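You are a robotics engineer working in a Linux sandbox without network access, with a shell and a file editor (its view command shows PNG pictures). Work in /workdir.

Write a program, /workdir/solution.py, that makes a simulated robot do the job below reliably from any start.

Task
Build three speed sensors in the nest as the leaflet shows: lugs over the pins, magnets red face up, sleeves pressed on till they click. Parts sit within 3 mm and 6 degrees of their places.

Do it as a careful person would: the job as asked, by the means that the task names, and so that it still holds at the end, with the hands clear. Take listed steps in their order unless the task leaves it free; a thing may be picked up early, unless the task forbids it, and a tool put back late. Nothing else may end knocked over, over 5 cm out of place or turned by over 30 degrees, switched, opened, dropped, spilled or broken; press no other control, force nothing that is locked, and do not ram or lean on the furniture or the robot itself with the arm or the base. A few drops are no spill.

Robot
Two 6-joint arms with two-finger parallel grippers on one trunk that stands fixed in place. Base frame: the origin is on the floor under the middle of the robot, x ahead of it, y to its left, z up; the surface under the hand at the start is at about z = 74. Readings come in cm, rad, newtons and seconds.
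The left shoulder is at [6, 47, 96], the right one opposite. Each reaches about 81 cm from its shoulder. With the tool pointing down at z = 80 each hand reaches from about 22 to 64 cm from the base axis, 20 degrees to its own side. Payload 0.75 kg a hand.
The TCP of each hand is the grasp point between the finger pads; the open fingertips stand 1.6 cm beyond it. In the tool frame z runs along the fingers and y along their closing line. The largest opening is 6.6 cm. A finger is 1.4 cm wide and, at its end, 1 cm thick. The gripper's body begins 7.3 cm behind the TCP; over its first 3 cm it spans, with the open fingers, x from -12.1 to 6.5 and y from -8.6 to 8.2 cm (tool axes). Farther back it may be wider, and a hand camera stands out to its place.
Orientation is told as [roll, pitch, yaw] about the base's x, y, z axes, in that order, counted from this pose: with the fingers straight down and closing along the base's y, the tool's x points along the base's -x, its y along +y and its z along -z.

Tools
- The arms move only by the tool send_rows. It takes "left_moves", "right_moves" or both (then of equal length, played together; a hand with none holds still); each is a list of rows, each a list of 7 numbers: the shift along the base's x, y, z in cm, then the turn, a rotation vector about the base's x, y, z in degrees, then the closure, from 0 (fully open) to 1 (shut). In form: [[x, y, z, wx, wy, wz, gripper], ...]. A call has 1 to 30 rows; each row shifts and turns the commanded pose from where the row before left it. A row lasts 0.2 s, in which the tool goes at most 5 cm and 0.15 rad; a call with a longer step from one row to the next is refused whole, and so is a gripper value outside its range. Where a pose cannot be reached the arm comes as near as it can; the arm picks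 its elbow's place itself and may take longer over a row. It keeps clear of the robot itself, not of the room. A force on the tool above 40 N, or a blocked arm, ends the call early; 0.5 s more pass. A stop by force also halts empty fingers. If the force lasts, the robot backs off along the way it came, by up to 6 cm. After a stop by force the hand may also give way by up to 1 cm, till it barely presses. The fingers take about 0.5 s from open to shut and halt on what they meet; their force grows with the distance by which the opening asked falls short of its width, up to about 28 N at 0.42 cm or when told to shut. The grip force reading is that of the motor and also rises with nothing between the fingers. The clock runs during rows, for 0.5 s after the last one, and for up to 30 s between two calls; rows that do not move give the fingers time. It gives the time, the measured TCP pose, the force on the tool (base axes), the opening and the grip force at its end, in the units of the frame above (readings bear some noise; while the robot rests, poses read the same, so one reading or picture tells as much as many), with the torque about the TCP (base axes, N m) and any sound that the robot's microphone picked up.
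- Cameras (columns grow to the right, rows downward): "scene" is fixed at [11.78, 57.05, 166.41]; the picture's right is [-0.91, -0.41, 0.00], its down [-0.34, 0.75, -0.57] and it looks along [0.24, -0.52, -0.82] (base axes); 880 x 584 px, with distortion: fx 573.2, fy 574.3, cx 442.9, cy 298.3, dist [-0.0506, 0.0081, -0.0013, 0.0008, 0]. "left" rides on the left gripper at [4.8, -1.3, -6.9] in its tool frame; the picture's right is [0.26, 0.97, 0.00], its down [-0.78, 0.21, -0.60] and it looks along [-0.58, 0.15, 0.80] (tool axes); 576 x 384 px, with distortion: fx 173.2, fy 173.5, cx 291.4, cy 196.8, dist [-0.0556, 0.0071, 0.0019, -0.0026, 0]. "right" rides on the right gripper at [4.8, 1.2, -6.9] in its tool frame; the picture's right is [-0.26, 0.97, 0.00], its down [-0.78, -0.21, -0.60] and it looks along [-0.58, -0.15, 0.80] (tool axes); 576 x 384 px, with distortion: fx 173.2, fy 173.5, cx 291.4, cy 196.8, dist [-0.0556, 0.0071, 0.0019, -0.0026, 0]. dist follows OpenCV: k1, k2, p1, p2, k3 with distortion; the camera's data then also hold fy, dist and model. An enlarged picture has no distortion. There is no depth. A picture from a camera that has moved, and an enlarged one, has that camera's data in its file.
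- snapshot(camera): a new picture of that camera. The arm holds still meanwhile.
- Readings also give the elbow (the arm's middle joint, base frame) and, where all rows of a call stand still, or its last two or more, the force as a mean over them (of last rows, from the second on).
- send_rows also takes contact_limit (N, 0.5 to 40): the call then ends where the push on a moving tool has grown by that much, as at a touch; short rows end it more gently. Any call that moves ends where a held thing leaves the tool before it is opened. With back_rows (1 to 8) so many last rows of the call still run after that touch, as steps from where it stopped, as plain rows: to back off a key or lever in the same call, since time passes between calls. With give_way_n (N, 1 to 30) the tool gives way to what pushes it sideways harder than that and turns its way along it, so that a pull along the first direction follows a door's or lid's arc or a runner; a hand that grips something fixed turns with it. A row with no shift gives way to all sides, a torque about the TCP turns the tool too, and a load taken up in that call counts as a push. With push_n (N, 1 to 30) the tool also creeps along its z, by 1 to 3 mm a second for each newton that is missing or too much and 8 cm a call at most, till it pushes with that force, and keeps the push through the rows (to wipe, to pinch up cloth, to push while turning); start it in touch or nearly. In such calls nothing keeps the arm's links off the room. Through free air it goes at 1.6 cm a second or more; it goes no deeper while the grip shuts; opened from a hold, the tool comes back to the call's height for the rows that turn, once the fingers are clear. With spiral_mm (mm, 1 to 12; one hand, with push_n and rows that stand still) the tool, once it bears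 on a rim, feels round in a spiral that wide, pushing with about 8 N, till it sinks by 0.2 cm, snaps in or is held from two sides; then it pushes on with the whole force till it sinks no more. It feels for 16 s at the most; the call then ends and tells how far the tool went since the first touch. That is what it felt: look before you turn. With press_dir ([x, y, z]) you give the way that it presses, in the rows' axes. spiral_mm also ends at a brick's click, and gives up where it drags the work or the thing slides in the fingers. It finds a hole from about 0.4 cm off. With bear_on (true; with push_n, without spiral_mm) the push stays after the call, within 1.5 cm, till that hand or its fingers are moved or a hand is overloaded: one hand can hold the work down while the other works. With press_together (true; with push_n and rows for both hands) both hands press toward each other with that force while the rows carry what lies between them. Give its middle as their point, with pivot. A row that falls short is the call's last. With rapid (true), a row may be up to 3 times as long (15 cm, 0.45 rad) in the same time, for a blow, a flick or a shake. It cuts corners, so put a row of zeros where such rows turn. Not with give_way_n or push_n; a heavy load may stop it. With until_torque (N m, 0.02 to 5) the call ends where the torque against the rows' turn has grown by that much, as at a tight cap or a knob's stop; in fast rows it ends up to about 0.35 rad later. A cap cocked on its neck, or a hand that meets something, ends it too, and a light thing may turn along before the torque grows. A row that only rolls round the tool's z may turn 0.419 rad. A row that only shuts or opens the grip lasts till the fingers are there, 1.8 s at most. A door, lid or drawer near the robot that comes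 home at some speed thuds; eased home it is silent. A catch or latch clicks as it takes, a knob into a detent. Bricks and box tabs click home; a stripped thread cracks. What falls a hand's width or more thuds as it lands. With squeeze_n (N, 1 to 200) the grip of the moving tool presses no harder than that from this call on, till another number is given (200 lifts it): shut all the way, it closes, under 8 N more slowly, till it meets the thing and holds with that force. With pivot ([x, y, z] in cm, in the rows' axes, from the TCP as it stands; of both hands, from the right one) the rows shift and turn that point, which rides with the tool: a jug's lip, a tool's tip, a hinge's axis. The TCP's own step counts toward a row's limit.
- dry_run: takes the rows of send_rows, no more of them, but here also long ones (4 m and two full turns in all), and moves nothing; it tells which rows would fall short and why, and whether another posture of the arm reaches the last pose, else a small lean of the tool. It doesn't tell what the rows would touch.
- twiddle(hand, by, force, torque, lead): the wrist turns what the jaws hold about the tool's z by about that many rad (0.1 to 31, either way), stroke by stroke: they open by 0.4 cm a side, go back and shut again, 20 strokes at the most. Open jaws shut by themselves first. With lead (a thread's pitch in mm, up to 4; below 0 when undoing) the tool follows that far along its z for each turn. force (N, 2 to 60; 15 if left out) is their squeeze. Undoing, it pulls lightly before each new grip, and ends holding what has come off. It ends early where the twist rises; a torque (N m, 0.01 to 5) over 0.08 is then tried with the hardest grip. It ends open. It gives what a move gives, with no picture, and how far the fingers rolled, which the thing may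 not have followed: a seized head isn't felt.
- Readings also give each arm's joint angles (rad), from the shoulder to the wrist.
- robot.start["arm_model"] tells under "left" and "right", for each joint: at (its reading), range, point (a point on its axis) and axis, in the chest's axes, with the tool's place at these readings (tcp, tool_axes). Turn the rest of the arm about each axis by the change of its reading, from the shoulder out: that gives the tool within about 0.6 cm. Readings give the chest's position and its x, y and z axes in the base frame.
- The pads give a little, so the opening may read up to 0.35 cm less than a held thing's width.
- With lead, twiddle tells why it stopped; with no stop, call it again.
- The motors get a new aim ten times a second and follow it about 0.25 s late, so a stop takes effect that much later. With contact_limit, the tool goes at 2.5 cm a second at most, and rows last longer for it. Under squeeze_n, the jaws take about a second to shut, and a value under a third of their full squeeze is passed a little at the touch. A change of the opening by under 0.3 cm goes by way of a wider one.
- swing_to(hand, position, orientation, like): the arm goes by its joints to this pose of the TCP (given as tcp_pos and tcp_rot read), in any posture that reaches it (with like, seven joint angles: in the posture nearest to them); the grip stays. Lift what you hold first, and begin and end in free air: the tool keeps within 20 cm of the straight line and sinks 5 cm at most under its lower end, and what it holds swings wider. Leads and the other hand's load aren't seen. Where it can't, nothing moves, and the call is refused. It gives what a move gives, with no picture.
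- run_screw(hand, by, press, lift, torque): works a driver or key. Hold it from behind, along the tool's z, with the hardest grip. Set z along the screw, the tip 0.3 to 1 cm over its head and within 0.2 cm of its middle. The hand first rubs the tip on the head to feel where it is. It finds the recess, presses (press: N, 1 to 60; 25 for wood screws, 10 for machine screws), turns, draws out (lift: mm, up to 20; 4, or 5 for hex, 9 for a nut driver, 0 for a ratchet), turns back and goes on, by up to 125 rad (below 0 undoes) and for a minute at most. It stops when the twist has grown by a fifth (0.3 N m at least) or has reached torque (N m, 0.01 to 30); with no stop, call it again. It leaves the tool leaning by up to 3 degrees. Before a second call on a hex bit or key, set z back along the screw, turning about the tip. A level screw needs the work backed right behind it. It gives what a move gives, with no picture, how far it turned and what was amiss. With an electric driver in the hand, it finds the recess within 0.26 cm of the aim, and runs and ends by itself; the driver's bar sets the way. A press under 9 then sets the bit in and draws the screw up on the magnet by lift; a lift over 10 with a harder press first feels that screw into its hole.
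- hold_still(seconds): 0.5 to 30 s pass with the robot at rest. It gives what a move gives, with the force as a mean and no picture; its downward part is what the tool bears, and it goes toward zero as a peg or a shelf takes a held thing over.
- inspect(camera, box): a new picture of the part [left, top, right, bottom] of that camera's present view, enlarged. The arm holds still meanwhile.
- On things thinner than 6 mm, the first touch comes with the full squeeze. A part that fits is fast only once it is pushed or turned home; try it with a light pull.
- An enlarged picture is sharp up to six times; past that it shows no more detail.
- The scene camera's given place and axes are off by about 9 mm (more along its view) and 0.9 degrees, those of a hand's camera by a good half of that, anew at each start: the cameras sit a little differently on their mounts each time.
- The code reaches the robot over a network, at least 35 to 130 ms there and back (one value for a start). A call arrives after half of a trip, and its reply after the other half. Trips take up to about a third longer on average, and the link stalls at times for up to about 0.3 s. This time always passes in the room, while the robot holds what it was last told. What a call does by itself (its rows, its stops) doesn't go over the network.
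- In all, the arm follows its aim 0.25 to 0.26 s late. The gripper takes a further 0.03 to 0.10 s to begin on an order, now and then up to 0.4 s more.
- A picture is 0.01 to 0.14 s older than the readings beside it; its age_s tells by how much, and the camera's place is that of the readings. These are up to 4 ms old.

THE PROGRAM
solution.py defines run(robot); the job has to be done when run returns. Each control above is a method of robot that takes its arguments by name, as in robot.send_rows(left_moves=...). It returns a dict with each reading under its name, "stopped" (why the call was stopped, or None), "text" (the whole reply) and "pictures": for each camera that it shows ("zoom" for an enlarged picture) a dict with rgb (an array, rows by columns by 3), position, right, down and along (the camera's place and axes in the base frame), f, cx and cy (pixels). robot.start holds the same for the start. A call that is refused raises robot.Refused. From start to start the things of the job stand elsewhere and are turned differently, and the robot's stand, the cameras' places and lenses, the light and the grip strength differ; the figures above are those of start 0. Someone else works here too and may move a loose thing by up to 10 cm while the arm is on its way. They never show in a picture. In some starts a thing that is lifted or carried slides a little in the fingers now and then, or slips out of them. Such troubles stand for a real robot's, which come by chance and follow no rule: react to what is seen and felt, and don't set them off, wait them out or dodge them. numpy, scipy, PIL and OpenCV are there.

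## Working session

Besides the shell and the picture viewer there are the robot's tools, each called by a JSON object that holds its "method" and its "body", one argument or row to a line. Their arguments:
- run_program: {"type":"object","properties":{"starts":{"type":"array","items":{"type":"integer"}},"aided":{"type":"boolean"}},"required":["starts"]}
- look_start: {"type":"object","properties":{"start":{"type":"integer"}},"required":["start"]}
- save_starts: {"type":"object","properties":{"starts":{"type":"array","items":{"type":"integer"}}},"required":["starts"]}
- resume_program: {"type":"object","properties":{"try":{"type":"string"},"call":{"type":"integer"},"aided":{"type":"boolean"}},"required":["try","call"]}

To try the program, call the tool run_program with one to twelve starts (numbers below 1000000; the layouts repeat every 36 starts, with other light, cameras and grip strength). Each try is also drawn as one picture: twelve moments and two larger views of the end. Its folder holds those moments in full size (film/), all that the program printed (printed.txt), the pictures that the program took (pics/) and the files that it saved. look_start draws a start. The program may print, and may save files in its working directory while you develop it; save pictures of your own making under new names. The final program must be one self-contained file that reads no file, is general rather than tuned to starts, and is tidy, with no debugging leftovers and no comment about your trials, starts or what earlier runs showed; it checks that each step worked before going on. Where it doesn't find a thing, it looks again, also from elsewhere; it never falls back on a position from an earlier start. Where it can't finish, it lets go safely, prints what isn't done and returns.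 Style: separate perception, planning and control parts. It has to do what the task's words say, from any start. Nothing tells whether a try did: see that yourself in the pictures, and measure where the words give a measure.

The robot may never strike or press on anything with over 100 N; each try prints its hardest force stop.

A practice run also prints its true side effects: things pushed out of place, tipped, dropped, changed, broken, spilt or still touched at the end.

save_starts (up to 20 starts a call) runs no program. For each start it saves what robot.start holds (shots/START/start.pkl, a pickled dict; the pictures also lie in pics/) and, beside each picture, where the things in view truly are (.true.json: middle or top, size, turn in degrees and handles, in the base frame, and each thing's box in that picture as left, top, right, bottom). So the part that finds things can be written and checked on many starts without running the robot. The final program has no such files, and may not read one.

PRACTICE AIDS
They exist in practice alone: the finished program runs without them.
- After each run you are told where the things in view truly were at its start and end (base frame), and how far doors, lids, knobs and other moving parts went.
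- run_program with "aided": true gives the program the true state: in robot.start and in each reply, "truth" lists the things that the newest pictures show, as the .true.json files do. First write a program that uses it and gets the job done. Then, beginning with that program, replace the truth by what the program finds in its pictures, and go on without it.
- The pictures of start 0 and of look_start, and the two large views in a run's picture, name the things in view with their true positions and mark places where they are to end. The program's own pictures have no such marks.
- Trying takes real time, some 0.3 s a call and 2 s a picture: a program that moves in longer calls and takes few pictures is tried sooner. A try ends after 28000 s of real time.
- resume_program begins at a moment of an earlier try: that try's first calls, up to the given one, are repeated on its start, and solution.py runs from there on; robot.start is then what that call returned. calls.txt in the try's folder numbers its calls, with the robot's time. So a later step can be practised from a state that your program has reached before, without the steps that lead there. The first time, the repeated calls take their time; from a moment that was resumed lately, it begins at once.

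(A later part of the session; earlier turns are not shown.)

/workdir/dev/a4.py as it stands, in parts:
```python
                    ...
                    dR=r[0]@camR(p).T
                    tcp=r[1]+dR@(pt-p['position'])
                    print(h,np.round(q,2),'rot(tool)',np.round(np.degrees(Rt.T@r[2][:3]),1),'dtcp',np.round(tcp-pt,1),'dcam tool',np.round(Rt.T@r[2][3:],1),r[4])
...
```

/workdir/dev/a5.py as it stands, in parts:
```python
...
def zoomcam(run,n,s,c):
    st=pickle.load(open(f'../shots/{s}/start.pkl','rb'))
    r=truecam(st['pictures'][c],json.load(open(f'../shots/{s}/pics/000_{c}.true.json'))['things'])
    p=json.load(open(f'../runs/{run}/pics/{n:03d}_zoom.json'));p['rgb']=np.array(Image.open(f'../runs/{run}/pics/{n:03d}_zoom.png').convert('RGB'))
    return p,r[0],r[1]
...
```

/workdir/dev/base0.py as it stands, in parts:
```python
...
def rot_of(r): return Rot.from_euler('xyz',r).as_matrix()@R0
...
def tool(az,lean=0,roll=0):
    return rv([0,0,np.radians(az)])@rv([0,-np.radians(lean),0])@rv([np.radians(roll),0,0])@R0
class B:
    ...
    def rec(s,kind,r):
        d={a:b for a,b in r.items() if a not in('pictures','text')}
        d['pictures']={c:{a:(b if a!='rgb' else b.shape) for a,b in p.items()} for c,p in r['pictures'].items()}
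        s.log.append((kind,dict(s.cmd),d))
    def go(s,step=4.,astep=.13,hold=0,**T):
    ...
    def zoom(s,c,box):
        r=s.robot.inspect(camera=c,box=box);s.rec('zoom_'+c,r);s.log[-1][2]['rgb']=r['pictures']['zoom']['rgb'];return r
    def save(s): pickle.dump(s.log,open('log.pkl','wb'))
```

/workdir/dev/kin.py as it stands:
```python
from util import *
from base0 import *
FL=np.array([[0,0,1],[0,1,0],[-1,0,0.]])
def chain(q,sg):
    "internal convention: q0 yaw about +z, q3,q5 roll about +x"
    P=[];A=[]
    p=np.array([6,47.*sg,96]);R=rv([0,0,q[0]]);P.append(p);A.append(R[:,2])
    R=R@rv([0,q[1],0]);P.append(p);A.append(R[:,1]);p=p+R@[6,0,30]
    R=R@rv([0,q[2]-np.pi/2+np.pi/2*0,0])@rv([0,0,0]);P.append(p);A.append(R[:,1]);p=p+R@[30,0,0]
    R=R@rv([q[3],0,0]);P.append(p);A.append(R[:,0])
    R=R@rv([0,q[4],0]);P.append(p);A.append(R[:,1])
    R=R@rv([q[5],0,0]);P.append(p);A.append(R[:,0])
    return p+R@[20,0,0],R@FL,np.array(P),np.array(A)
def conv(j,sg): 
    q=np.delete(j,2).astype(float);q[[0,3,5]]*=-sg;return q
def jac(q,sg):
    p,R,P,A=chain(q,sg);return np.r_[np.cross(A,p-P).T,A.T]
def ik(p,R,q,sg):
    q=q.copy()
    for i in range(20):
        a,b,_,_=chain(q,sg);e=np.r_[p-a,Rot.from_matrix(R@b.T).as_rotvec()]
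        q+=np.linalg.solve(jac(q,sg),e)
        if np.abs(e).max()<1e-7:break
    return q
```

View /tmp/m.png

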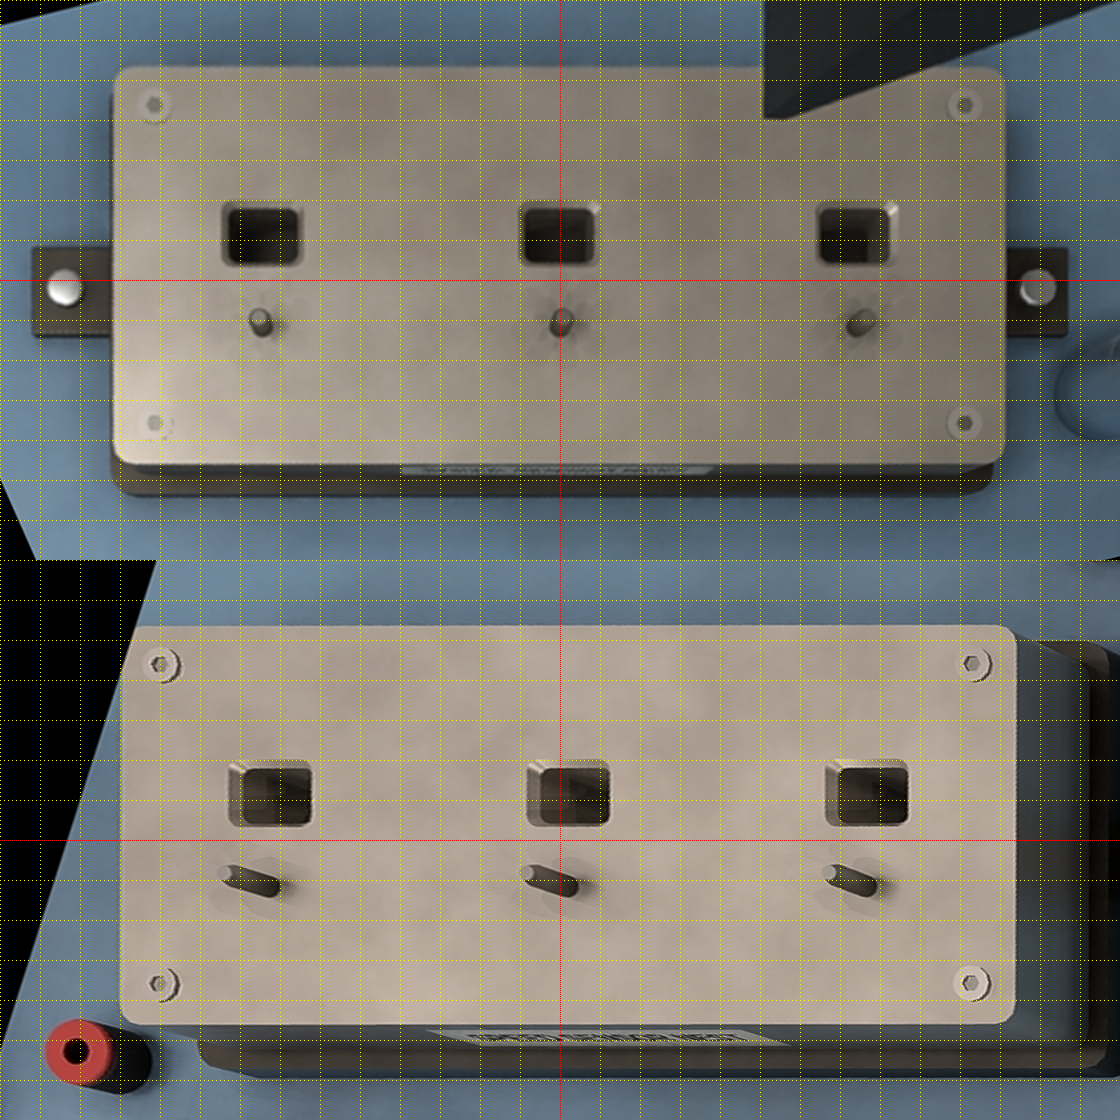

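```bash
mkdir -p /workdir/src; cd /workdir/src; cat > a_geom.py <<'E'
import itertools

import cv2
import numpy as np
from scipy.spatial.transform import Rotation

# ======================================================================================
# GEOMETRY: poses are 4 x 4 matrices, lengths cm, angles rad
# ======================================================================================

EX, EY, UP = np.eye(3)
DEG = np.pi / 180


def unit(v):
    v = np.asarray(v, float)
    return v / (np.linalg.norm(v, axis=-1, keepdims=True) + 1e-12)


def norm(v):
    return float(np.linalg.norm(v))


def rot(vector):
    return cv2.Rodrigues(np.asarray(vector, float))[0]


def rotvec(R):
    return Rotation.from_matrix(R).as_rotvec()


def pose(R=None, p=(0, 0, 0)):
    T = np.eye(4)
    T[:3, 3] = p
    if R is not None:
        T[:3, :3] = R
    return T


def inv(T):
    return pose(T[:3, :3].T, -T[:3, :3].T @ T[:3, 3])


def apply(T, points):
    return np.asarray(points, float) @ T[:3, :3].T + T[:3, 3]


def shifted(T, shift):
    return pose(T[:3, :3], T[:3, 3] + shift)


def turned(T, vector, about):
    R = rot(vector)
    return pose(R @ T[:3, :3], about + R @ (T[:3, 3] - about))


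def between(a, b):
    """Rotation vector of the shortest turn that takes direction a to direction b."""
    axis = np.cross(unit(a), unit(b))
    if norm(axis) < 1e-9:
        axis = np.cross(a, EX if abs(unit(a)[0]) < 0.9 else EY) * 1e-9
    return axis / norm(axis) * np.arctan2(norm(axis), unit(a) @ unit(b))


def angle(a, b):
    return float(np.arccos(np.clip(unit(a) @ unit(b), -1, 1)))


def wrap(a):
    return (a + np.pi) % (2 * np.pi) - np.pi


def heading(v):
    return float(np.arctan2(v[1], v[0]))


def direction(azimuth):
    return np.array([np.cos(azimuth), np.sin(azimuth), 0.0])


def difference(A, B):
    """Shift and turn (six numbers, outer axes) that take pose B to pose A."""
    return np.r_[A[:3, 3] - B[:3, 3], rotvec(A[:3, :3] @ B[:3, :3].T)]


def nudged(T, step):
    return pose(rot(step[3:]) @ T[:3, :3], T[:3, 3] + step[:3])


def blend(A, B, share):
    return nudged(A, difference(B, A) * share)
E
cat > /workdir/dev/vis0.py <<'E'
import sys;sys.path.insert(0,'/workdir/src')
from a_geom import *
from PIL import Image
import pickle,json
from scipy.optimize import least_squares
np.set_printoptions(precision=3,suppress=True,linewidth=170)

def circle(r,z,c=(0,0),n=48,a0=0,a1=2*np.pi):
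    a=a0+(np.arange(n)+.5)/n*(a1-a0)
    return np.c_[c[0]+r*np.cos(a),c[1]+r*np.sin(a),np.full(n,z),-np.sin(a),np.cos(a),np.zeros(n)]
def line(a,b,n):
    a,b=np.array(a,float),np.array(b,float);s=((np.arange(n)+.5)/n)[:,None]
    return np.c_[a+s*(b-a),np.tile(unit(b-a),(n,1))]
def rrect(hx,hy,r,z,c=(0,0),nx=6,ny=6,nc=2):
    o=[]
    for s in(1,-1):
        o.append(line([c[0]+s*hx,c[1]-hy+r,z],[c[0]+s*hx,c[1]+hy-r,z],ny))
        o.append(line([c[0]-hx+r,c[1]+s*hy,z],[c[0]+hx-r,c[1]+s*hy,z],nx))
    if nc:
      for k,(sx,sy) in enumerate(((1,1),(-1,1),(-1,-1),(1,-1))):
        o.append(circle(r,z,(c[0]+sx*(hx-r),c[1]+sy*(hy-r)),nc,k*np.pi/2,(k+1)*np.pi/2))
    return np.vstack(o)
def drop(R,r,d,z,n=36):
    b=np.arccos((R-r)/d);a=np.pi-b
    o=[circle(R,z,(0,0),n,-a,a),circle(r,z,(-d,0),n//3,a,2*np.pi-a)]
    for s in(1,-1):
        e=direction(s*a);o.append(line(R*e+[0,0,z],r*e+[-d,0,z],n//4))
    return np.vstack(o)
def sides(eye,r,z0,z1,c=(0,0),n=8):
    d=eye[:2]-c;a=heading(d);b=np.arccos(min(r/(norm(d)+1e-9),1));o=[]
    for s in(1,-1):
        p=np.r_[c,0]+r*direction(a+s*b);o.append(line(p+[0,0,z0],p+[0,0,z1],n))
    return np.vstack(o)
def sd_tube(P,r,z0,z1,ri=0,c=(0,0)):
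    q=np.hypot(P[...,0]-c[0],P[...,1]-c[1]);d=np.maximum(q-r,np.maximum(z0-P[...,2],P[...,2]-z1))
    return np.maximum(d,ri-q) if ri else d
def sd_box(P,hx,hy,r,z0,z1,c=(0,0)):
    x=np.abs(P[...,0]-c[0])-hx+r;y=np.abs(P[...,1]-c[1])-hy+r
    d=np.hypot(np.maximum(x,0),np.maximum(y,0))+np.minimum(np.maximum(x,y),0)-r
    return np.maximum(d,np.maximum(z0-P[...,2],P[...,2]-z1))
def sd_drop(P,R,r,d,z0,z1):
    x=-P[...,0];y=np.abs(P[...,1]);b=(R-r)/d;a=np.sqrt(1-b*b);k=a*x-b*y
    s=np.where(k<0,np.hypot(x,y)-R,np.where(k>a*d,np.hypot(x-d,y)-r,a*y+b*x-R))
    return np.maximum(s,np.maximum(z0-P[...,2],P[...,2]-z1))
STEPS=np.cumsum(np.r_[np.linspace(.05,.2,24),np.full(24,.25)])
def visible(X,eye,sd):
    P=X[:,None]+unit(eye-X)[:,None]*STEPS[None,:,None]
    return sd(P).min(1)>-.02
class View:
    def __init__(s,p,rgb=None):
        s.rgb=p['rgb'] if rgb is None else rgb
        s.f=np.array([p['f'],p.get('fy',p['f'])]);s.c=np.array([p['cx'],p['cy']]);s.dist=p.get('dist')
        u,_,v=np.linalg.svd(np.array([p['right'],p['down'],p['along']]).T);s.T=pose(u@v,p['position'])
        s.img=cv2.GaussianBlur(s.rgb.astype(np.float32),(0,0),.7);s.h,s.w=s.rgb.shape[:2]
    def project(s,Y):
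        x=Y[...,:2]/np.maximum(Y[...,2:],.3)
        if s.dist is not None:
            k1,k2,p1,p2=s.dist[:4];a,b=x[...,0],x[...,1];r=np.minimum(a*a+b*b,6)
            x=x*(1+k1*r+k2*r*r)[...,None]+np.stack([2*p1*a*b+p2*(r+2*a*a),p1*(r+2*b*b)+2*p2*a*b],-1)
        return x*s.f+s.c
    def curve(s,T,E):
        Y=apply(T,E[:,:3]);u=s.project(Y);t=unit(s.project(Y+.01*E[:,3:]@T[:3,:3].T)-u)
        return Y,u,np.c_[-t[:,1],t[:,0]]
    def edges(s,u,n,reach):
        o=np.arange(-reach-1.5,reach+1.6,.5,dtype=np.float32);prof=0
        for side in(-1,0,1):
            P=(u[:,None]+n[:,None]*o[None,:,None]+side*np.c_[n[:,1],-n[:,0]][:,None]).astype(np.float32)
            prof=prof+cv2.remap(s.img,P[...,0],P[...,1],cv2.INTER_CUBIC,borderMode=cv2.BORDER_REPLICATE)/3
        g=np.linalg.norm(prof[:,2:]-prof[:,:-2],axis=2);o=o[1:-1]
        pk=(g[:,1:-1]>=g[:,2:])&(g[:,1:-1]>g[:,:-2])
        sc=pk*np.minimum(g[:,1:-1],25)*np.exp(-.5*(o[1:-1]/(.6*reach))**2)
        i=sc.argmax(1)+1;k=np.arange(len(u));a,b,c=g[k,i-1],g[k,i],g[k,i+1]
        return o[i]+.25*np.clip((a-c)/(a-2*b+c-1e-6),-1,1),b*(sc.max(1)>0)
    def inside(s,u,m=3): return (u[:,0]>m)&(u[:,0]<s.w-1-m)&(u[:,1]>m)&(u[:,1]<s.h-1-m)
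    def field(s,k):
        im=cv2.resize(s.img,None,fx=1/k,fy=1/k,interpolation=cv2.INTER_AREA) if k>1 else s.img
        gx,gy=cv2.Sobel(im,-1,1,0)/8,cv2.Sobel(im,-1,0,1)/8
        a,b,m=(gx*gx-gy*gy).sum(2),(2*gx*gy).sum(2),(gx*gx+gy*gy).sum(2)
        return cv2.GaussianBlur(np.dstack([a,b])/(m+5**2)[...,None],(0,0),.8)
def slide(v,T,E,px,k,F=None):
    Y,u,n=v.curve(T,E);F=v.field(k) if F is None else F;r=int(px/k)
    m=v.inside(u,-px);u=u[m];n=n[m]
    P=cv2.copyMakeBorder(F,2*r+3,2*r+3,2*r+3,2*r+3,cv2.BORDER_CONSTANT);S=0
    for (x,y),a in zip(np.round((u+.5)/k-.5).astype(int)+r+3,np.c_[n[:,0]**2-n[:,1]**2,2*n[:,0]*n[:,1]].astype(np.float32)):
        S=S+P[y:y+2*r+1,x:x+2*r+1]@a
    y,x=np.unravel_index(S.argmax(),S.shape);d=(np.array([x,y])-r)*k
    c=Y[m].mean(0);c2=np.r_[c[:2]/c[2]+d/v.f,1]
    return turned(T,between(c,c2),np.zeros(3)),S.max()/len(u)
def refine(v,T,model,reaches,sig=(1,.1)):
    T0=T
    for reach in reaches:
        eye=inv(T)[:3,3];E,sd=model(eye);idx=np.flatnonzero(visible(E[:,:3],eye,sd))
        Y,u,n=v.curve(T,E[idx]);m=v.inside(u)&(Y[:,2]>1);idx,Y,u,n=idx[m],Y[m],u[m],n[m]
        d,g=v.edges(u,n,reach);tgt=u+n*d[:,None];w0=np.clip((g-2)/10,0,1)
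        for it in range(4):
            Y=apply(T,E[idx,:3]);r=((tgt-v.project(Y))*n).sum(1)
            a=np.c_[n*v.f,-(n*v.f*Y[:,:2]).sum(1)/Y[:,2]]/Y[:,2:]
            J=np.c_[a,np.cross(Y-T[:3,3],a)];c=max(reach*(.6,.4,.3,.3)[it],.7)
            w=w0/(1+(r/c)**2)**2;L=np.diag(1/np.repeat(sig,3)**2)
            T=nudged(T,np.linalg.solve(J.T*w@J+L,J.T@(w*r)+L@difference(T0,T)))
    return T,dict(idx=idx,tgt=tgt,n=n,w=w0,r=r,u=u,score=np.mean((np.abs(r)<1)*(g>4)))
def draw(v,T,model,k=1):
    eye=inv(T)[:3,3];E,sd=model(eye);E=E[visible(E[:,:3],eye,sd)]
    im=cv2.resize((255*(v.rgb/255.)**.7).astype(np.uint8),None,fx=k,fy=k,interpolation=cv2.INTER_CUBIC)
    for u in v.project(apply(T,E[:,:3])):
        if np.abs(u).max()<1e4: cv2.circle(im,tuple(np.round(((u+.5)*k-.5)*16).astype(int)),14,(255,255,0),-1,cv2.LINE_AA,4)
    return im
def sheet(ims,cols,out='/tmp/m.png'):
    h=max(i.shape[0] for i in ims);w=max(i.shape[1] for i in ims)
    W=np.zeros((h*((len(ims)+cols-1)//cols),w*cols,3),np.uint8)
    for k,i in enumerate(ims): W[k//cols*h:k//cols*h+i.shape[0],k%cols*w:k%cols*w+i.shape[1]]=i
    Image.fromarray(W).save(out)
def bundle(views,Ts,mk,D,free,reach=2,rounds=3,sig=(1,.1)):
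    for rd in range(rounds):
        M=[]
        for i,v in enumerate(views):
            Ts[i],m=refine(v,Ts[i],mk(D),[reach,reach],sig);M.append(m)
        def res(x):
            d=dict(D,**dict(zip(free,x)));o=[];md=mk(d)
            for i,(v,m) in enumerate(zip(views,M)):
                T=Ts[i];Y=apply(T,md(inv(T)[:3,3])[0][m['idx'],:3]);n=m['n']
                r=((m['tgt']-v.project(Y))*n).sum(1);w=np.sqrt(m['w'])/(1+(m['r']/(.45*reach))**2)
                a=np.c_[n*v.f,-(n*v.f*Y[:,:2]).sum(1)/Y[:,2]]/Y[:,2:];J=np.c_[a,np.cross(Y-T[:3,3],a)]*w[:,None];r=r*w
                o.append(r-J@np.linalg.solve(J.T@J+np.diag(1/np.repeat(sig,3)**2),J.T@r))
            return np.r_[np.concatenate(o),(x-x0)*3]
        x0=np.array([D[k] for k in free],float);s=least_squares(res,x0,diff_step=None,max_nfev=6);D=dict(D,**dict(zip(free,s.x)))
    sd=np.sqrt(np.diag(np.linalg.inv(s.jac.T@s.jac)))*.3
    print(' '.join(f'{k}={D[k]:.3f}({e:.3f})' for k,e in zip(free,sd)));print('scores',np.round([m['score'] for m in M],2),'rms',np.std(s.fun))
    return D,M
def loadlog(run):
    log=pickle.load(open(f'/workdir/runs/{run}/log.pkl','rb'));o=[];last=None
    for k,c,d in log:
        if k in('move','start'): prev=last;last=d
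        if k.startswith('zoom'):
            v=View(d['pictures']['zoom'],d['rgb']);v.hand=k[5:];v.read=last;v.prev=prev;v.cmd=c;o.append(v)
    return o
E
cd ../dev; cat > n1.py <<'E'
from vis0 import *
ND=dict(hx=5.,hy=11.2,r=.6,px=.7,phx=.84,phy=1.05,pr=.3,sp=7.5,sx=4.,sy=10.2,sr=.42,sz=0.03,pin=2.2,pinr=.24,pinh=.85,tipr=.17,ihx=.7,ihy=.9,iz=.15,H=2.5,bx=5.5,by=11.7,bz=1.8,br=.8)
def nest(D):
    d=type('D',(),D)
    st=[rrect(d.hx,d.hy,d.r,0,(-d.px,0),24,50,3)]
    for y in(-d.sp,0,d.sp):
        st+=[rrect(d.phx,d.phy,d.pr,0,(0,y),6,8,1),rrect(d.ihx,d.ihy,.2,-d.iz,(0,y),5,6,0),circle(d.tipr,d.pinh,(-d.pin,y),10)]
    for sx in(1,-1):
        for sy in(1,-1): st.append(circle(d.sr,d.sz,(sx*d.sx-d.px,sy*d.sy),12))
    st+=[rrect(d.bx,d.by,d.br,-d.bz,(-d.px,0),12,24,0)]
    st=np.vstack(st)
    def sd(P):
        Q=P.copy();Q[...,1]-=np.clip(np.round(Q[...,1]/d.sp),-1,1)*d.sp
        a=np.maximum(sd_box(P,d.hx,d.hy,d.r,-3,0,(-d.px,0)),-sd_box(Q,d.ihx+np.clip(1+Q[...,2]/d.iz,0,1)*(d.phx-d.ihx),d.ihy+np.clip(1+Q[...,2]/d.iz,0,1)*(d.phy-d.ihy),.2,-2,1))
        return np.minimum(a,sd_tube(Q,d.pinr,0,d.pinh-.07,0,(-d.pin,0)))
    return lambda eye:(np.vstack([st]+[sides(eye,d.pinr,.05,d.pinh-.1,(-d.pin,y),4) for y in(-d.sp,0,d.sp)]),sd)
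def findnest(v,T,md,px=40):
    best=None;F=v.field(4)
    for a in(-5,-2.5,0,2.5,5):
        T1=turned(T,unit(T[:3,3])*a*DEG,T[:3,3]);eye=inv(T1)[:3,3];E,sd=md(eye);E=E[visible(E[:,:3],eye,sd)]
        T1,s=slide(v,T1,E,px,4,F);T1,m=refine(v,T1,md,[12,8,5,3,2])
        if best is None or m['score']>best[1]['score']: best=(T1,m)
    return best
if __name__=='__main__':
    V=loadlog('006_start0');V=V[:22]+V[35:57]
    N=pose(None,[41.1,2,76.5]);Ts=[];ok=[]
    for v in V:
        T,m=findnest(v,inv(v.T)@N,nest(ND));Ts.append(T);ok.append(m['score'])
    print(np.round(ok,2))
    sheet([draw(v,T,nest(ND)) for v,T in list(zip(V,Ts))[::5]],3)
    V2=[v for v,s in zip(V,ok) if s>.3];T2=[v for v,s in zip(Ts,ok) if s>.3]
    D,M=bundle(V2,T2,nest,ND,[k for k in ND if k not in('sp','H','br')],3)
    D,M=bundle(V2,T2,nest,D,[k for k in ND if k not in('sp','H','br')],1.5)
    sheet([draw(v,T,nest(D)) for v,T in list(zip(V2,T2))[::5]],3)
    pickle.dump(D,open('nestD.pkl','wb'))
E
time python3 n1.py
```

```text
[0.85 0.73 0.76 0.74 0.76 0.95 0.86 0.79 0.79 0.83 0.69 0.78 0.8  0.69 0.77 0.72 0.63 0.89 0.71 0.79 0.78 0.79 0.73 0.5  0.73 0.54 0.86 0.81 0.59 0.8  0.37 0.75 0.34
 0.9  0.78 0.53 0.58 0.8  0.36 0.78 0.32 0.26 0.34 0.8 ]
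hx=4.992(0.001) hy=11.245(0.001) r=0.577(0.005) px=0.797(0.001) phx=0.840(0.000) phy=1.033(0.001) pr=0.301(0.003) sx=3.994(0.001) sy=10.198(0.002) sr=0.419(0.001) sz=0.065(0.003) pin=2.291(0.001) pinr=0.230(0.001) pinh=0.777(0.002) tipr=0.190(0.001) ihx=0.693(0.001) ihy=0.897(0.001) iz=0.196(0.001) bx=5.478(0.002) by=11.721(0.004) bz=1.655(0.008)
scores [0.94 0.88 0.89 0.91 0.87 0.99 0.93 0.87 0.94 0.86 0.88 0.88 0.91 0.88 0.87 0.82 0.78 0.94 0.85 0.91 0.9  0.86 0.83 0.47 0.86 0.58 0.96 0.91 0.69 0.89 0.35 0.85 0.33
 0.96 0.86 0.52 0.84 0.84 0.41 0.87 0.33 0.33 0.93] rms 0.2735239736125709
hx=4.998(0.001) hy=11.250(0.001) r=0.579(0.006) px=0.802(0.001) phx=0.841(0.000) phy=1.036(0.001) pr=0.300(0.003) sx=3.997(0.001) sy=10.200(0.002) sr=0.421(0.001) sz=0.076(0.003) pin=2.292(0.001) pinr=0.220(0.001) pinh=0.757(0.003) tipr=0.199(0.001) ihx=0.690(0.001) ihy=0.893(0.001) iz=0.182(0.002) bx=5.477(0.002) by=11.702(0.004) bz=1.544(0.008)
scores [0.96 0.9  0.93 0.94 0.89 0.99 0.97 0.93 0.95 0.89 0.91 0.91 0.93 0.91 0.91 0.85 0.8  0.96 0.88 0.93 0.93 0.91 0.84 0.47 0.91 0.7  0.98 0.93 0.71 0.87 0.36 0.89 0.37
 0.96 0.89 0.57 0.87 0.91 0.41 0.9  0.31 0.31 0.95] rms 0.1536593595236696
real	0m31.908s
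user	0m32.982s
sys	0m1.468s
```

View /tmp/m.png

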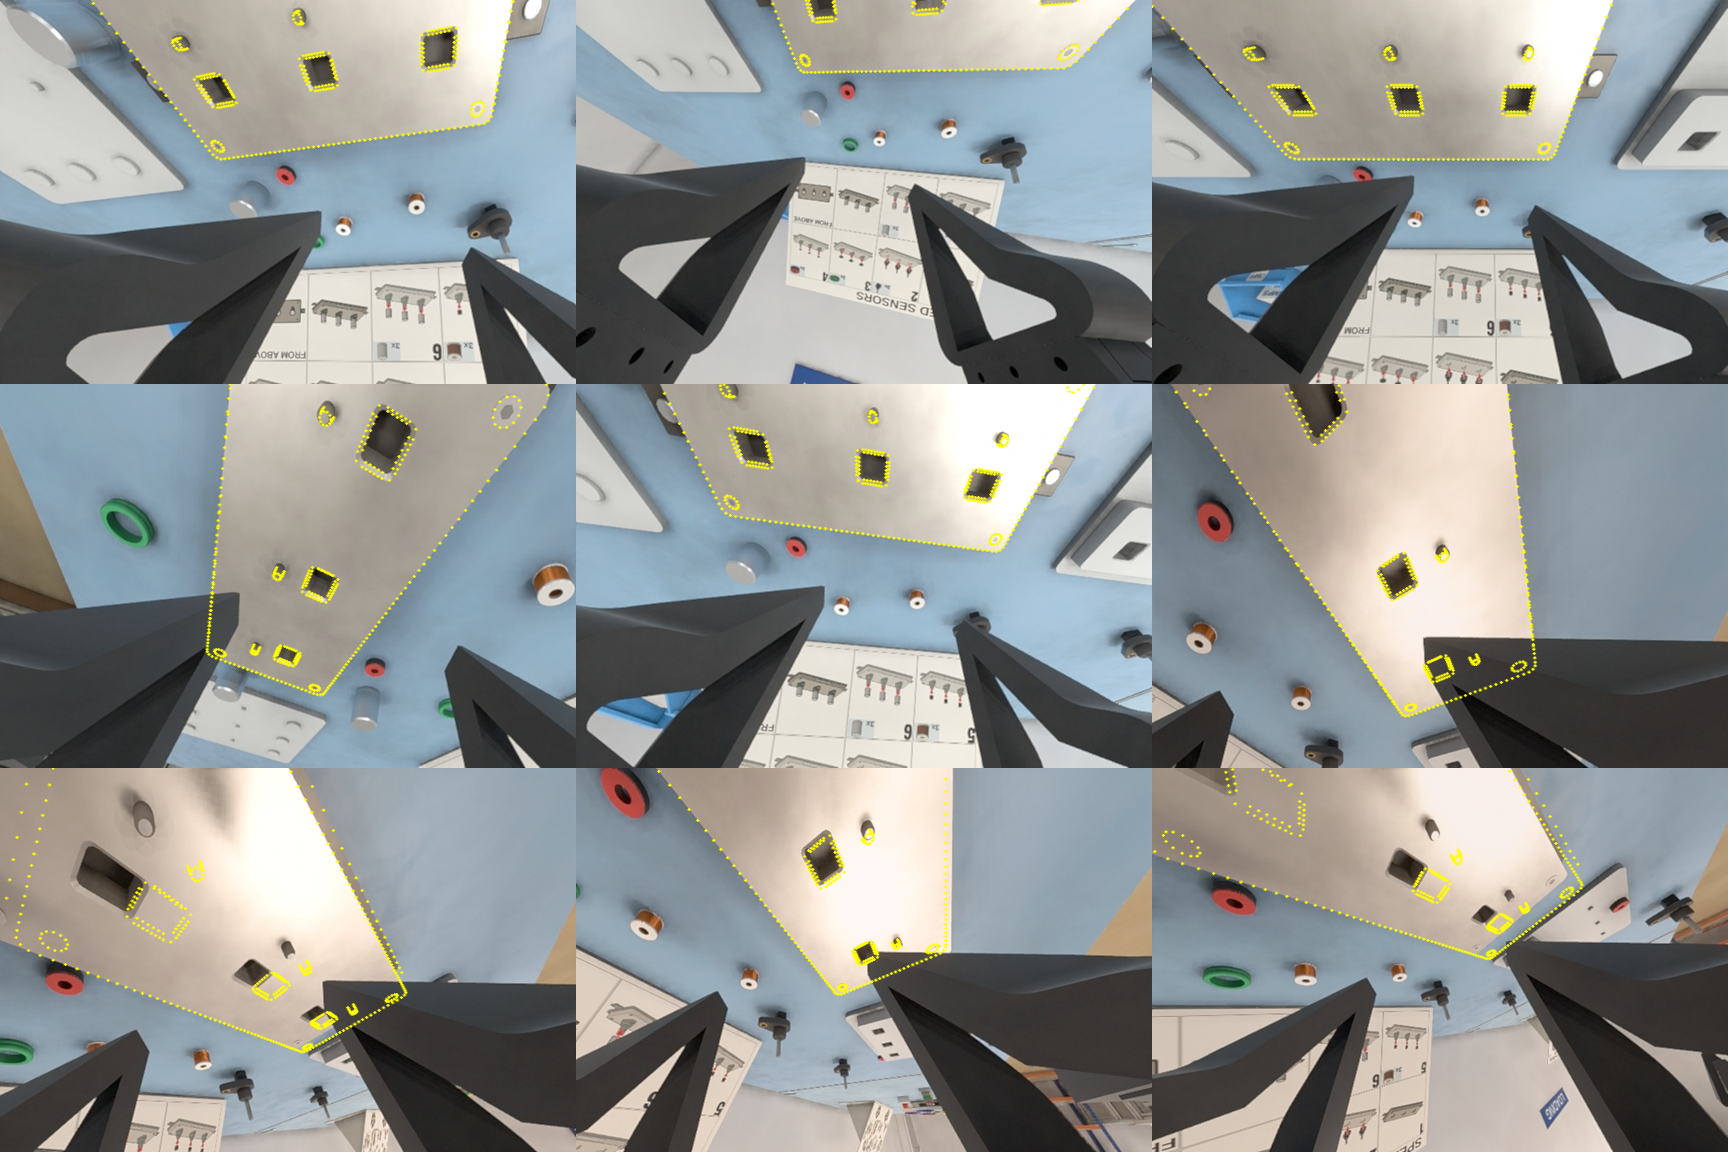

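```bash
cd /workdir/dev; cat > n2.py <<'E'
from n1 import *
from kin import chain,conv,ik,jac,rot_of
D=pickle.load(open('nestD.pkl','rb'));md=nest(D)
V=loadlog('006_start0');V=V[:22]+V[35:57]
N=pose(None,[41.3,2,76.4]);out=[]
fix={'left':np.eye(4),'right':np.eye(4)}
for rep in range(2):
  out=[]
  for v in V:
    T,m=findnest(v,inv(v.T@fix[v.hand])@N,md,30)
    if m['score']>.65:
        C=N@inv(T);fix[v.hand]=inv(v.T)@C;h=v.hand;sg=1 if h=='left' else -1
        H=pose(rot_of(v.read[h+'_tcp_rot']),v.read[h+'_tcp_pos'])
        q=ik(H[:3,3],H[:3,:3],conv(v.read[h+'_joint angles'],sg),sg);dq=q-conv(v.prev[h+'_joint angles'],sg)
        out.append((h,q,dq,H,v.T,C))
        if rep:
            Ht=C@inv(v.T)@H;d=difference(Ht,H)
            print(h[0],np.round(q,2),'tcp',np.round(d[:3],2),'rot tool',np.round(H[:3,:3].T@d[3:]/DEG,1),'dq',np.round(np.linalg.solve(jac(q,sg),d)*1e3),''.join('+-'[int(a<0)] for a in dq))
pickle.dump(out,open('cal2.pkl','wb'))
for h in('left','right'):
    M=np.array([inv(o[3])@o[4] for o in out if o[0]==h]);print(M.mean(0),M.std(0).max())
E
time python3 n2.py
```

```text
l [-0.85  0.64  1.2   0.19  1.09 -0.55] tcp [-0.1  -0.31 -0.02] rot tool [ 1.6 -1.1  1. ] dq [  1. -15.  29. -14. -45.  22.] ++-++-
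l [-0.9   0.75  0.99  0.02  1.2  -0.63] tcp [-0.06 -0.35  0.05] rot tool [ 1.7 -0.8  1.1] dq [  1. -14.  27. -17. -41.  26.] -+--+-
l [-0.94  0.62  1.24  0.23  0.91 -0.45] tcp [-0.08 -0.36  0.13] rot tool [ 1.3 -1.2  0.8] dq [  1.  -9.  17. -14. -36.  21.] --++-+
l [-0.92  0.7   1.01  0.15  1.25 -0.42] tcp [-0.1  -0.39  0.01] rot tool [ 1.5 -1.1  1.1] dq [  1. -13.  24. -17. -40.  23.] ++--++
l [-0.93  0.67  1.46  0.3   0.5  -0.67] tcp [-0.12 -0.37  0.22] rot tool [ 1.3 -1.1  0.6] dq [ -1.  -7.  13.  -7. -35.  14.] --++--
l [-0.98  0.69  1.19  0.43  0.85 -0.91] tcp [-0.2  -0.3   0.09] rot tool [ 1.7 -0.7  0.7] dq [ -0. -13.  26.  -7. -41.  13.] -+-++-
l [-0.85  0.64  1.22  0.08  0.9  -0.17] tcp [ 0.04 -0.31  0.12] rot tool [ 1.1 -1.3  0.7] dq [  3.  -7.  15. -21. -33.  29.] +-+-++
l [-0.74  0.65  1.24 -0.29  0.97  0.56] tcp [ 0.09 -0.31  0.14] rot tool [-0.1 -1.9  0.9] dq [  1. -10.  21. -21. -40.  30.] +++-++
l [-0.89  0.91  0.61  0.17  1.57 -0.75] tcp [-0.08 -0.3  -0.09] rot tool [ 1.9 -0.6  1.4] dq [  1. -34.  67. -17. -63.  19.] -+-++-
l [-0.92  0.65  1.4   0.24  0.55 -0.52] tcp [-0.08 -0.34  0.26] rot tool [ 1.1 -1.3  0.6] dq [ -1.  -8.  16.  -4. -37.  12.] --++-+
l [-0.88  0.73  1.2   0.23  1.09 -0.74] tcp [-0.14 -0.37 -0.04] rot tool [ 1.7 -0.7  1. ] dq [ -0. -12.  25. -14. -41.  21.] ++--+-
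l [-0.99  0.81  0.94  0.35  1.26 -0.95] tcp [-0.13 -0.34 -0.04] rot tool [ 1.9 -0.2  1.1] dq [  1. -16.  29. -16. -42.  22.] -+-++-
l [-0.79  0.65  1.2  -0.24  0.98  0.38] tcp [ 0.02 -0.31  0.25] rot tool [-0.1 -1.9  0.9] dq [ -1. -14.  25. -14. -43.  25.] +-+--+
l [-0.88  0.5   1.44  0.03  0.84  0.06] tcp [-0.03 -0.38  0.14] rot tool [ 0.7 -1.7  0.8] dq [  0.  -8.  15. -18. -36.  25.] --++--
l [-0.98  0.74  1.16  0.19  0.97 -1.03] tcp [-0.12 -0.36  0.09] rot tool [ 1.8 -0.1  0.9] dq [  1. -11.  21. -16. -38.  23.] -+-++-
l [-0.73  0.61  1.4  -0.32  0.95  0.81] tcp [ 0.03 -0.35  0.09] rot tool [-0.7 -1.9  1. ] dq [ -2. -11.  24. -21. -44.  31.] +-+--+
l [-0.83  0.64  1.23 -0.06  1.12 -0.07] tcp [-0.   -0.41  0.01] rot tool [ 1.1 -1.5  1. ] dq [  1.  -8.  17. -19. -37.  27.] -+-++-
l [-0.84  0.95  0.79 -0.11  1.14  0.05] tcp [-0.02 -0.4   0.18] rot tool [ 0.7 -1.7  1. ] dq [ -1. -17.  32. -15. -45.  25.] -+--++
l [-0.89  0.48  1.64  0.14  0.56 -0.21] tcp [-0.07 -0.36  0.17] rot tool [ 0.7 -1.6  0.6] dq [ -2.  -7.  15.  -8. -38.  15.] --++--
l [-0.69  0.47  1.49 -0.41  0.76  0.81] tcp [ 0.11 -0.19  0.18] rot tool [-0.8 -1.8  0.8] dq [ -1. -11.  23. -24. -43.  34.] +---++
l [-0.92  0.78  0.99  0.25  1.25 -0.87] tcp [-0.14 -0.35 -0.04] rot tool [ 1.8 -0.5  1.1] dq [ -1. -17.  32. -12. -45.  19.] -+-++-
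l [-0.78  0.64  1.2  -0.16  0.97  0.43] tcp [ 0.04 -0.31  0.16] rot tool [ 0.  -1.9  0.8] dq [  0. -12.  23. -18. -42.  26.] +-+--+
r [ 0.87  1.11  0.27  0.01  1.58 -0.43] tcp [ 0.23  1.57 -0.53] rot tool [ 2.  -1.2  2.4] dq [  22.  245. -470.  -26.  190.   65.] ++-++-
r [0.87 0.58 1.29 0.04 1.02 0.1 ] tcp [ 0.54  1.26 -0.53] rot tool [ 0.9 -1.7  1.9] dq [ 16.  34. -37. -26. -25.  62.] --++-+
r [ 0.95  0.93  0.82 -0.06  1.11  0.69] tcp [ 0.71  0.97 -0.48] rot tool [-0.2 -1.9  1.9] dq [  6.  43. -60. -22. -11.  48.] ++--++
r [ 0.87  0.81  0.96  0.02  1.14 -0.41] tcp [ 0.14  1.43 -0.62] rot tool [ 1.7 -1.   2.1] dq [ 22.  36. -43. -27. -22.  70.] --+++-
r [ 0.97  0.79  0.93 -0.21  1.07  0.42] tcp [ 0.58  1.29 -0.25] rot tool [ 0.3 -1.8  1.9] dq [ 10.  45. -67. -21.  -4.  48.] +----+
r [ 0.99  1.05  0.44 -0.18  1.37  0.8 ] tcp [ 0.76  0.9  -0.4 ] rot tool [-0.3 -1.9  2.1] dq [   4.   79. -134.  -20.   27.   35.] ++-+++
r [ 0.85  0.84  1.    0.2   1.14 -0.55] tcp [ 0.03  1.41 -0.65] rot tool [ 1.8 -0.8  2. ] dq [ 24.  32. -39. -26. -26.  71.] --++--
r [ 0.85  1.12  0.32  0.21  1.57 -0.46] tcp [ 0.2   1.68 -0.13] rot tool [ 2.5 -1.9  2.2] dq [  24.  100. -194.  -27.   38.   81.] -+-+++
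r [ 0.83  0.62  1.56  0.43  0.51 -0.52] tcp [ 0.33  1.27 -0.2 ] rot tool [ 1.4 -1.1  1.6] dq [ 22.  26. -36. -49. -28.  91.] --++--
r [ 0.88  1.1   0.27  0.05  1.57 -0.39] tcp [0.3  1.72 0.01] rot tool [ 2.3 -2.2  2.3] dq [  22.  203. -401.  -26.  146.   72.] ++--++
r [ 0.93  0.86  1.08  0.11  0.96 -0.07] tcp [ 0.31  1.34 -0.54] rot tool [ 1.2 -1.6  1.9] dq [ 18.  38. -51. -29. -17.  67.] +-++-+
r [ 0.92  0.75  1.19 -0.29  0.91  0.73] tcp [ 0.69  1.07 -0.26] rot tool [-0.5 -1.8  1.7] dq [  5.  32. -43. -18. -17.  44.] --+--+
r [ 1.06  0.82  0.94 -0.36  1.15  0.96] tcp [ 0.73  0.96 -0.3 ] rot tool [-0.8 -1.8  1.9] dq [  2.  34. -46. -19. -17.  39.] ++--++
r [ 0.9   0.83  1.02  0.06  0.94 -0.41] tcp [ 0.08  1.49 -0.43] rot tool [ 1.6 -1.2  1.7] dq [ 22.  35. -45. -32. -22.  71.] -+++--
r [ 0.78  0.56  1.62  0.65  0.54 -0.91] tcp [ 0.22  1.22 -0.21] rot tool [ 1.8 -0.4  1.7] dq [ 27.  22. -31. -49. -35.  96.] --++--
r [ 0.72  0.64  1.37  0.62  0.7  -0.99] tcp [ 0.12  1.3  -0.24] rot tool [ 1.9 -0.3  1.7] dq [ 28.  20. -27. -40. -39.  86.] -+--+-
r [ 0.98  0.82  1.05 -0.22  1.17  0.79] tcp [ 0.76  0.89 -0.58] rot tool [-0.4 -1.9  2. ] dq [  3.  33. -39. -20. -22.  44.] ++--++
r [ 1.    0.73  1.21 -0.47  1.    1.21] tcp [ 0.77  0.83 -0.23] rot tool [-1.3 -1.5  1.8] dq [ -1.  24. -28. -19. -26.  39.] +-+--+
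r [ 0.88  0.66  1.46  0.38  0.45 -0.31] tcp [ 0.38  1.26 -0.02] rot tool [ 1.1 -1.4  1.6] dq [ 19.  27. -42. -57. -21.  96.] --++--
r [ 0.9   0.67  1.31 -0.06  0.92  0.13] tcp [ 0.49  1.29 -0.5 ] rot tool [ 0.7 -1.7  1.8] dq [ 14.  35. -41. -25. -21.  60.] ++--++
r [ 0.85  0.68  1.29  0.27  0.84 -0.4 ] tcp [ 0.24  1.34 -0.4 ] rot tool [ 1.4 -1.1  1.8] dq [ 21.  30. -38. -31. -26.  73.] -+-+--
r [ 0.98  0.72  1.07 -0.32  1.23  1.06] tcp [ 0.84  0.73 -0.43] rot tool [-0.9 -1.8  2. ] dq [  0.  25. -25. -21. -30.  43.] ++--++
[[ 0.257 -0.776 -0.576  4.79 ]
 [ 0.966  0.206  0.154 -1.282]
 [-0.001 -0.597  0.803 -7.026]
 [ 0.     0.     0.     1.   ]] 0.02561876452545691
[[-0.255 -0.775 -0.578  4.816]
 [ 0.967 -0.205 -0.152  1.339]
 [-0.001 -0.597  0.802 -6.945]
 [ 0.     0.     0.     1.   ]] 0.04854798806216344
real	0m19.356s
user	0m18.507s
sys	0m1.039s
```

```bash
cd /workdir; (cat dev/base0.py; sed -n '3,$p' dev/kin.py; cat <<'E'
def campx(p,R,sg,X):
    C=np.array([[.26*sg,.97,0],[-.78,.21*sg,-.6],[-.58,.15*sg,.8]])
    Y=C@(R.T@(X-p)-[4.8,-1.25*sg,-6.9]);return 291+173*Y[0]/Y[2],197+173*Y[1]/Y[2],Y[2]
def aim(b,h,X,rad):
    u,v,z=campx(np.array(b.r[h+'_tcp_pos']),rot_of(b.r[h+'_tcp_rot']),1 if h=='left' else -1,X);w=max(32,173*rad/z)
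    w=min(w,190);u=np.clip(u,1.5*w,576-1.5*w);v=np.clip(v,w,384-w)
    return [int(u-1.5*w),int(v-w),int(u+1.5*w),int(v+w)]
def goq(b,h,sg,q0,q1,hold=0,n=None):
    d=q1-q0
    n=n or int(max(np.abs(d).sum()/.2,np.linalg.norm(chain(q0,sg)[0]-chain(q1,sg)[0])/3))+2
    while 1:
        rows=[];p,R=b.cmd[h]
        for i in range(n):
            p1,R1=chain(q0+d*(i+1)/n,sg)[:2];rows.append(list(p1-p)+list(np.degrees(Rot.from_matrix(R1@R.T).as_rotvec()))+[0]);p,R=p1,R1
        a=np.array(rows)
        if np.linalg.norm(a[:,:3],axis=1).max()<4.5 and np.linalg.norm(a[:,3:6],axis=1).max()<8.3: break
        n+=2
    rows+=[[0]*7]*hold
    for i in range(0,len(rows),30): b.r=b.robot.send_rows(**{h+'_moves':rows[i:i+30]})
    b.cmd[h]=(p,R);b.rec('move',b.r)
    if b.r['stopped']:print(b.r['stopped'])
def run(robot):
    b=B(robot);rng=np.random.default_rng(3)
    bd=[t for t in robot.start['truth'] if 'board' in t['name']][0]
    N=np.array([bd['centre'][0]+1.,bd['centre'][1]+(27.5 if 'coil' in bd['name'] else -27.5),76.5])
    park={'left':(np.array([25,52.,100]),tool(0)),'right':(np.array([25,-52.,100]),tool(0))}
    b.go(**park)
    for h,sg in(('left',1),('right',-1)):
        q=ik(*b.cmd[h],conv(b.r[h+'_joint angles'],sg),sg);qp=q.copy();Q=[]
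        while len(Q)<32:
            c=np.array([-sg*rng.uniform(-.1,1.3),rng.uniform(-.2,1),rng.uniform(.6,2),rng.uniform(-.7,.7),rng.uniform(.4,1.7),rng.uniform(-2.8,2.8)])
            p,R,P,A=chain(c,sg);u,v,z=campx(p,R,sg,N)
            if 88<p[2]<100 and 24<p[0]<52 and R[2,2]<-.8 and 8<z<36 and 130<u<450 and 40<v<125 and abs(c[5])>(len(Q)%3)*.7 and abs(c[0])<(1.3,.8,.55,1.3)[len(Q)%4]: Q.append(c)
        while Q:
            c=Q.pop(int(np.argmin([np.abs(c-q).sum() for c in Q])))
            goq(b,h,sg,q,c,1);q=c;b.zoom(h,aim(b,h,N,11))
        c=ik(N+[2,-sg*2,10],tool(-sg*25,15),np.array([-sg*.9,.6,1.2,0,1,-sg*.4]),sg)
        goq(b,h,sg,q,c,1);q=c;box=aim(b,h,N,8)
        if sg==1:
          for d,n in((.002,20),(-.002,34)):
            for i in range(n):
                c=q+d*np.array([.5,1,-1,1,1,1]);goq(b,h,sg,q,c,0,1);q=c;b.zoom(h,box)
        goq(b,h,sg,q,qp)
    b.save()
E
) > solution.py
```

```text
(no output)
```

{"method": "run_program", "body": {
  "starts": [5,12,16],
  "aided": true
}}

```text
start 5: the program ran to its end; ended at 269 s after 242 calls; force stops 0; side effects: none; picture: runs/007_start5/film.png
truly, at the start (base frame, cm): sensor head middle [53.5, 15.0, 77.2], turned 35.0 degrees; seal ring middle [27.4, -31.7, 74.4], turned 115.0 degrees; ring magnet middle [38.8, 46.9, 74.4], turned -74.0 degrees; copper coil middle [50.4, -11.5, 74.8], turned 18.0 degrees; sensor head middle [53.6, -2.5, 77.2], turned 93.0 degrees; seal ring middle [57.3, 3.1, 74.4], turned 5.0 degrees; ring magnet middle [37.6, 20.2, 75.2], turned 96.0 degrees; copper coil middle [31.4, 8.1, 74.8], turned -52.0 degrees; sensor head middle [30.3, 42.9, 77.2], turned 5.0 degrees; seal ring middle [65.3, -15.9, 74.4], turned 26.0 degrees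; ring magnet middle [63.6, 38.6, 74.4], turned -129.0 degrees; copper coil middle [57.9, -24.7, 74.8], turned -140.0 degrees; sensor sleeve middle [46.1, -40.5, 75.8], turned -108.0 degrees; sensor sleeve middle [27.3, -25.0, 75.8], turned -23.0 degrees; sensor sleeve middle [31.3, -7.2, 75.8], turned 34.0 degrees; coil kit board middle [39.5, -25.5, 74.6], turned -90.0 degrees
truly, at the end (base frame, cm): sensor head middle [53.5, 15.0, 77.2], turned 35.0 degrees; seal ring middle [27.4, -31.7, 74.4], turned 115.0 degrees; ring magnet middle [38.8, 46.9, 74.4], turned -74.0 degrees; copper coil middle [50.4, -11.5, 74.8], turned 18.0 degrees; sensor head middle [53.6, -2.5, 77.2], turned 93.0 degrees; seal ring middle [57.3, 3.1, 74.4], turned 5.0 degrees; ring magnet middle [37.6, 20.2, 75.2], turned 96.0 degrees; copper coil middle [31.4, 8.1, 74.8], turned -52.0 degrees; sensor head middle [30.3, 42.9, 77.2], turned 5.0 degrees; seal ring middle [65.3, -15.9, 74.4], turned 26.0 degrees; ring magnet middle [63.6, 38.6, 74.4], turned -129.0 degrees; copper coil middle [57.9, -24.7, 74.8], turned -140.0 degrees; sensor sleeve middle [46.1, -40.5, 75.8], turned -108.0 degrees; sensor sleeve middle [27.3, -25.0, 75.8], turned -23.0 degrees; sensor sleeve middle [31.3, -7.2, 75.8], turned 34.0 degrees; head kit board middle [37.6, 28.6, 75.2], turned -90.0 degrees

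start 12: the program ran to its end; ended at 251 s after 249 calls; force stops 0; side effects: none; picture: runs/007_start12/film.png
truly, at the start (base frame, cm): sensor head middle [41.6, 39.7, 77.2], turned 176.0 degrees; seal ring middle [32.6, -33.4, 74.4], turned -123.0 degrees; ring magnet middle [34.4, 5.7, 74.4], turned 119.0 degrees; copper coil middle [46.7, -36.7, 75.6], turned 119.0 degrees; sensor head middle [57.4, 2.5, 77.2], turned 56.0 degrees; seal ring middle [36.8, -45.7, 74.4], turned 74.0 degrees; ring magnet middle [33.6, -5.7, 74.4], turned 114.0 degrees; copper coil middle [53.6, -45.1, 74.8], turned -132.0 degrees; sensor head middle [34.1, 31.5, 77.2], turned -163.0 degrees; seal ring middle [55.4, -11.1, 74.4], turned -18.0 degrees; ring magnet middle [60.3, 35.1, 74.4], turned -72.0 degrees; copper coil middle [31.9, -23.9, 74.8], turned -64.0 degrees; sensor sleeve middle [66.2, -33.0, 75.8], turned 126.0 degrees; sensor sleeve middle [35.4, -15.3, 75.8], turned -147.0 degrees; sensor sleeve middle [57.4, -22.2, 75.8], turned 91.0 degrees; head kit board middle [44.5, 24.5, 75.2], turned -90.0 degrees
truly, at the end (base frame, cm): sensor head middle [41.6, 39.7, 77.2], turned 176.0 degrees; seal ring middle [32.6, -33.4, 74.4], turned -123.0 degrees; ring magnet middle [34.4, 5.7, 74.4], turned 119.0 degrees; copper coil middle [46.7, -36.7, 75.6], turned 119.0 degrees; sensor head middle [57.4, 2.5, 77.2], turned 56.0 degrees; seal ring middle [36.8, -45.7, 74.4], turned 74.0 degrees; ring magnet middle [33.6, -5.7, 74.4], turned 114.0 degrees; copper coil middle [53.6, -45.1, 74.8], turned -132.0 degrees; sensor head middle [34.1, 31.5, 77.2], turned -163.0 degrees; seal ring middle [55.4, -11.1, 74.4], turned -18.0 degrees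; ring magnet middle [60.3, 35.1, 74.4], turned -72.0 degrees; copper coil middle [31.9, -23.9, 74.8], turned -64.0 degrees; sensor sleeve middle [66.2, -33.0, 75.8], turned 126.0 degrees; sensor sleeve middle [35.4, -15.3, 75.8], turned -147.0 degrees; sensor sleeve middle [57.4, -22.2, 75.8], turned 91.0 degrees; head kit board middle [44.5, 24.5, 75.2], turned -90.0 degrees

start 16: the program ran to its end; ended at 455 s after 421 calls; force stops 9, the hardest at 63 N; side effects: none; picture: runs/007_start16/film.png
truly, at the start (base frame, cm): sensor head middle [60.2, 31.1, 77.2], turned 110.0 degrees; seal ring middle [33.7, -22.5, 74.4], turned 15.0 degrees; ring magnet middle [36.4, 3.1, 74.4], turned -145.0 degrees; copper coil middle [58.2, -25.0, 74.8], turned -132.0 degrees; sensor head middle [31.7, 10.7, 77.2], turned 152.0 degrees; seal ring middle [32.7, -48.3, 74.4], turned -166.0 degrees; ring magnet middle [61.2, 10.7, 74.4], turned -158.0 degrees; copper coil middle [33.3, -36.5, 74.8], turned -158.0 degrees; sensor head middle [52.2, -1.8, 77.2], turned -32.0 degrees; seal ring middle [49.6, -51.3, 74.4], turned 170.0 degrees; ring magnet middle [33.1, -5.7, 74.4], turned -164.0 degrees; copper coil middle [43.7, -52.3, 74.8], turned 157.0 degrees; sensor sleeve middle [55.6, -10.0, 75.8], turned -163.0 degrees; sensor sleeve middle [60.7, -7.3, 75.8], turned 31.0 degrees; sensor sleeve middle [58.2, -36.1, 75.8], turned 41.0 degrees; coil kit board middle [44.5, -35.5, 74.6], turned -90.0 degrees
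truly, at the end (base frame, cm): sensor head middle [60.2, 31.1, 77.2], turned 110.0 degrees; seal ring middle [33.7, -22.5, 74.4], turned 15.0 degrees; ring magnet middle [36.4, 3.1, 74.4], turned -145.0 degrees; copper coil middle [58.2, -25.0, 74.8], turned -132.0 degrees; sensor head middle [31.7, 10.7, 77.2], turned 152.0 degrees; seal ring middle [32.7, -48.3, 74.4], turned -166.0 degrees; ring magnet middle [61.2, 10.7, 74.4], turned -158.0 degrees; copper coil middle [33.3, -36.5, 74.8], turned -158.0 degrees; sensor head middle [52.2, -1.8, 77.2], turned -32.0 degrees; seal ring middle [49.6, -51.3, 74.4], turned 170.0 degrees; ring magnet middle [33.1, -5.7, 74.4], turned -164.0 degrees; copper coil middle [43.7, -52.3, 74.8], turned 157.0 degrees; sensor sleeve middle [55.6, -10.0, 75.8], turned -163.0 degrees; sensor sleeve middle [60.7, -7.3, 75.8], turned 31.0 degrees; sensor sleeve middle [58.2, -36.1, 75.8], turned 41.0 degrees; head kit board middle [44.5, 19.5, 75.2], turned -90.0 degrees
```

```bash
cd /workdir; cat runs/007_start16/printed.txt; grep -n -i "stop\|force" runs/007_start16/calls.txt | head -20; python3 - <<'E'
import pickle
log=pickle.load(open('runs/007_start16/log.pkl','rb'))
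for i,(k,c,d) in enumerate(log):
    if d.get('stopped'): print(i,k,d['stopped'],d['clock'],d['left_tcp_pos'],d['left_wrist_force'],d['left_joint angles'],d['right_tcp_pos'],d['right_wrist_force'],d['right_joint angles'])
E
```

```text
(no output)
```

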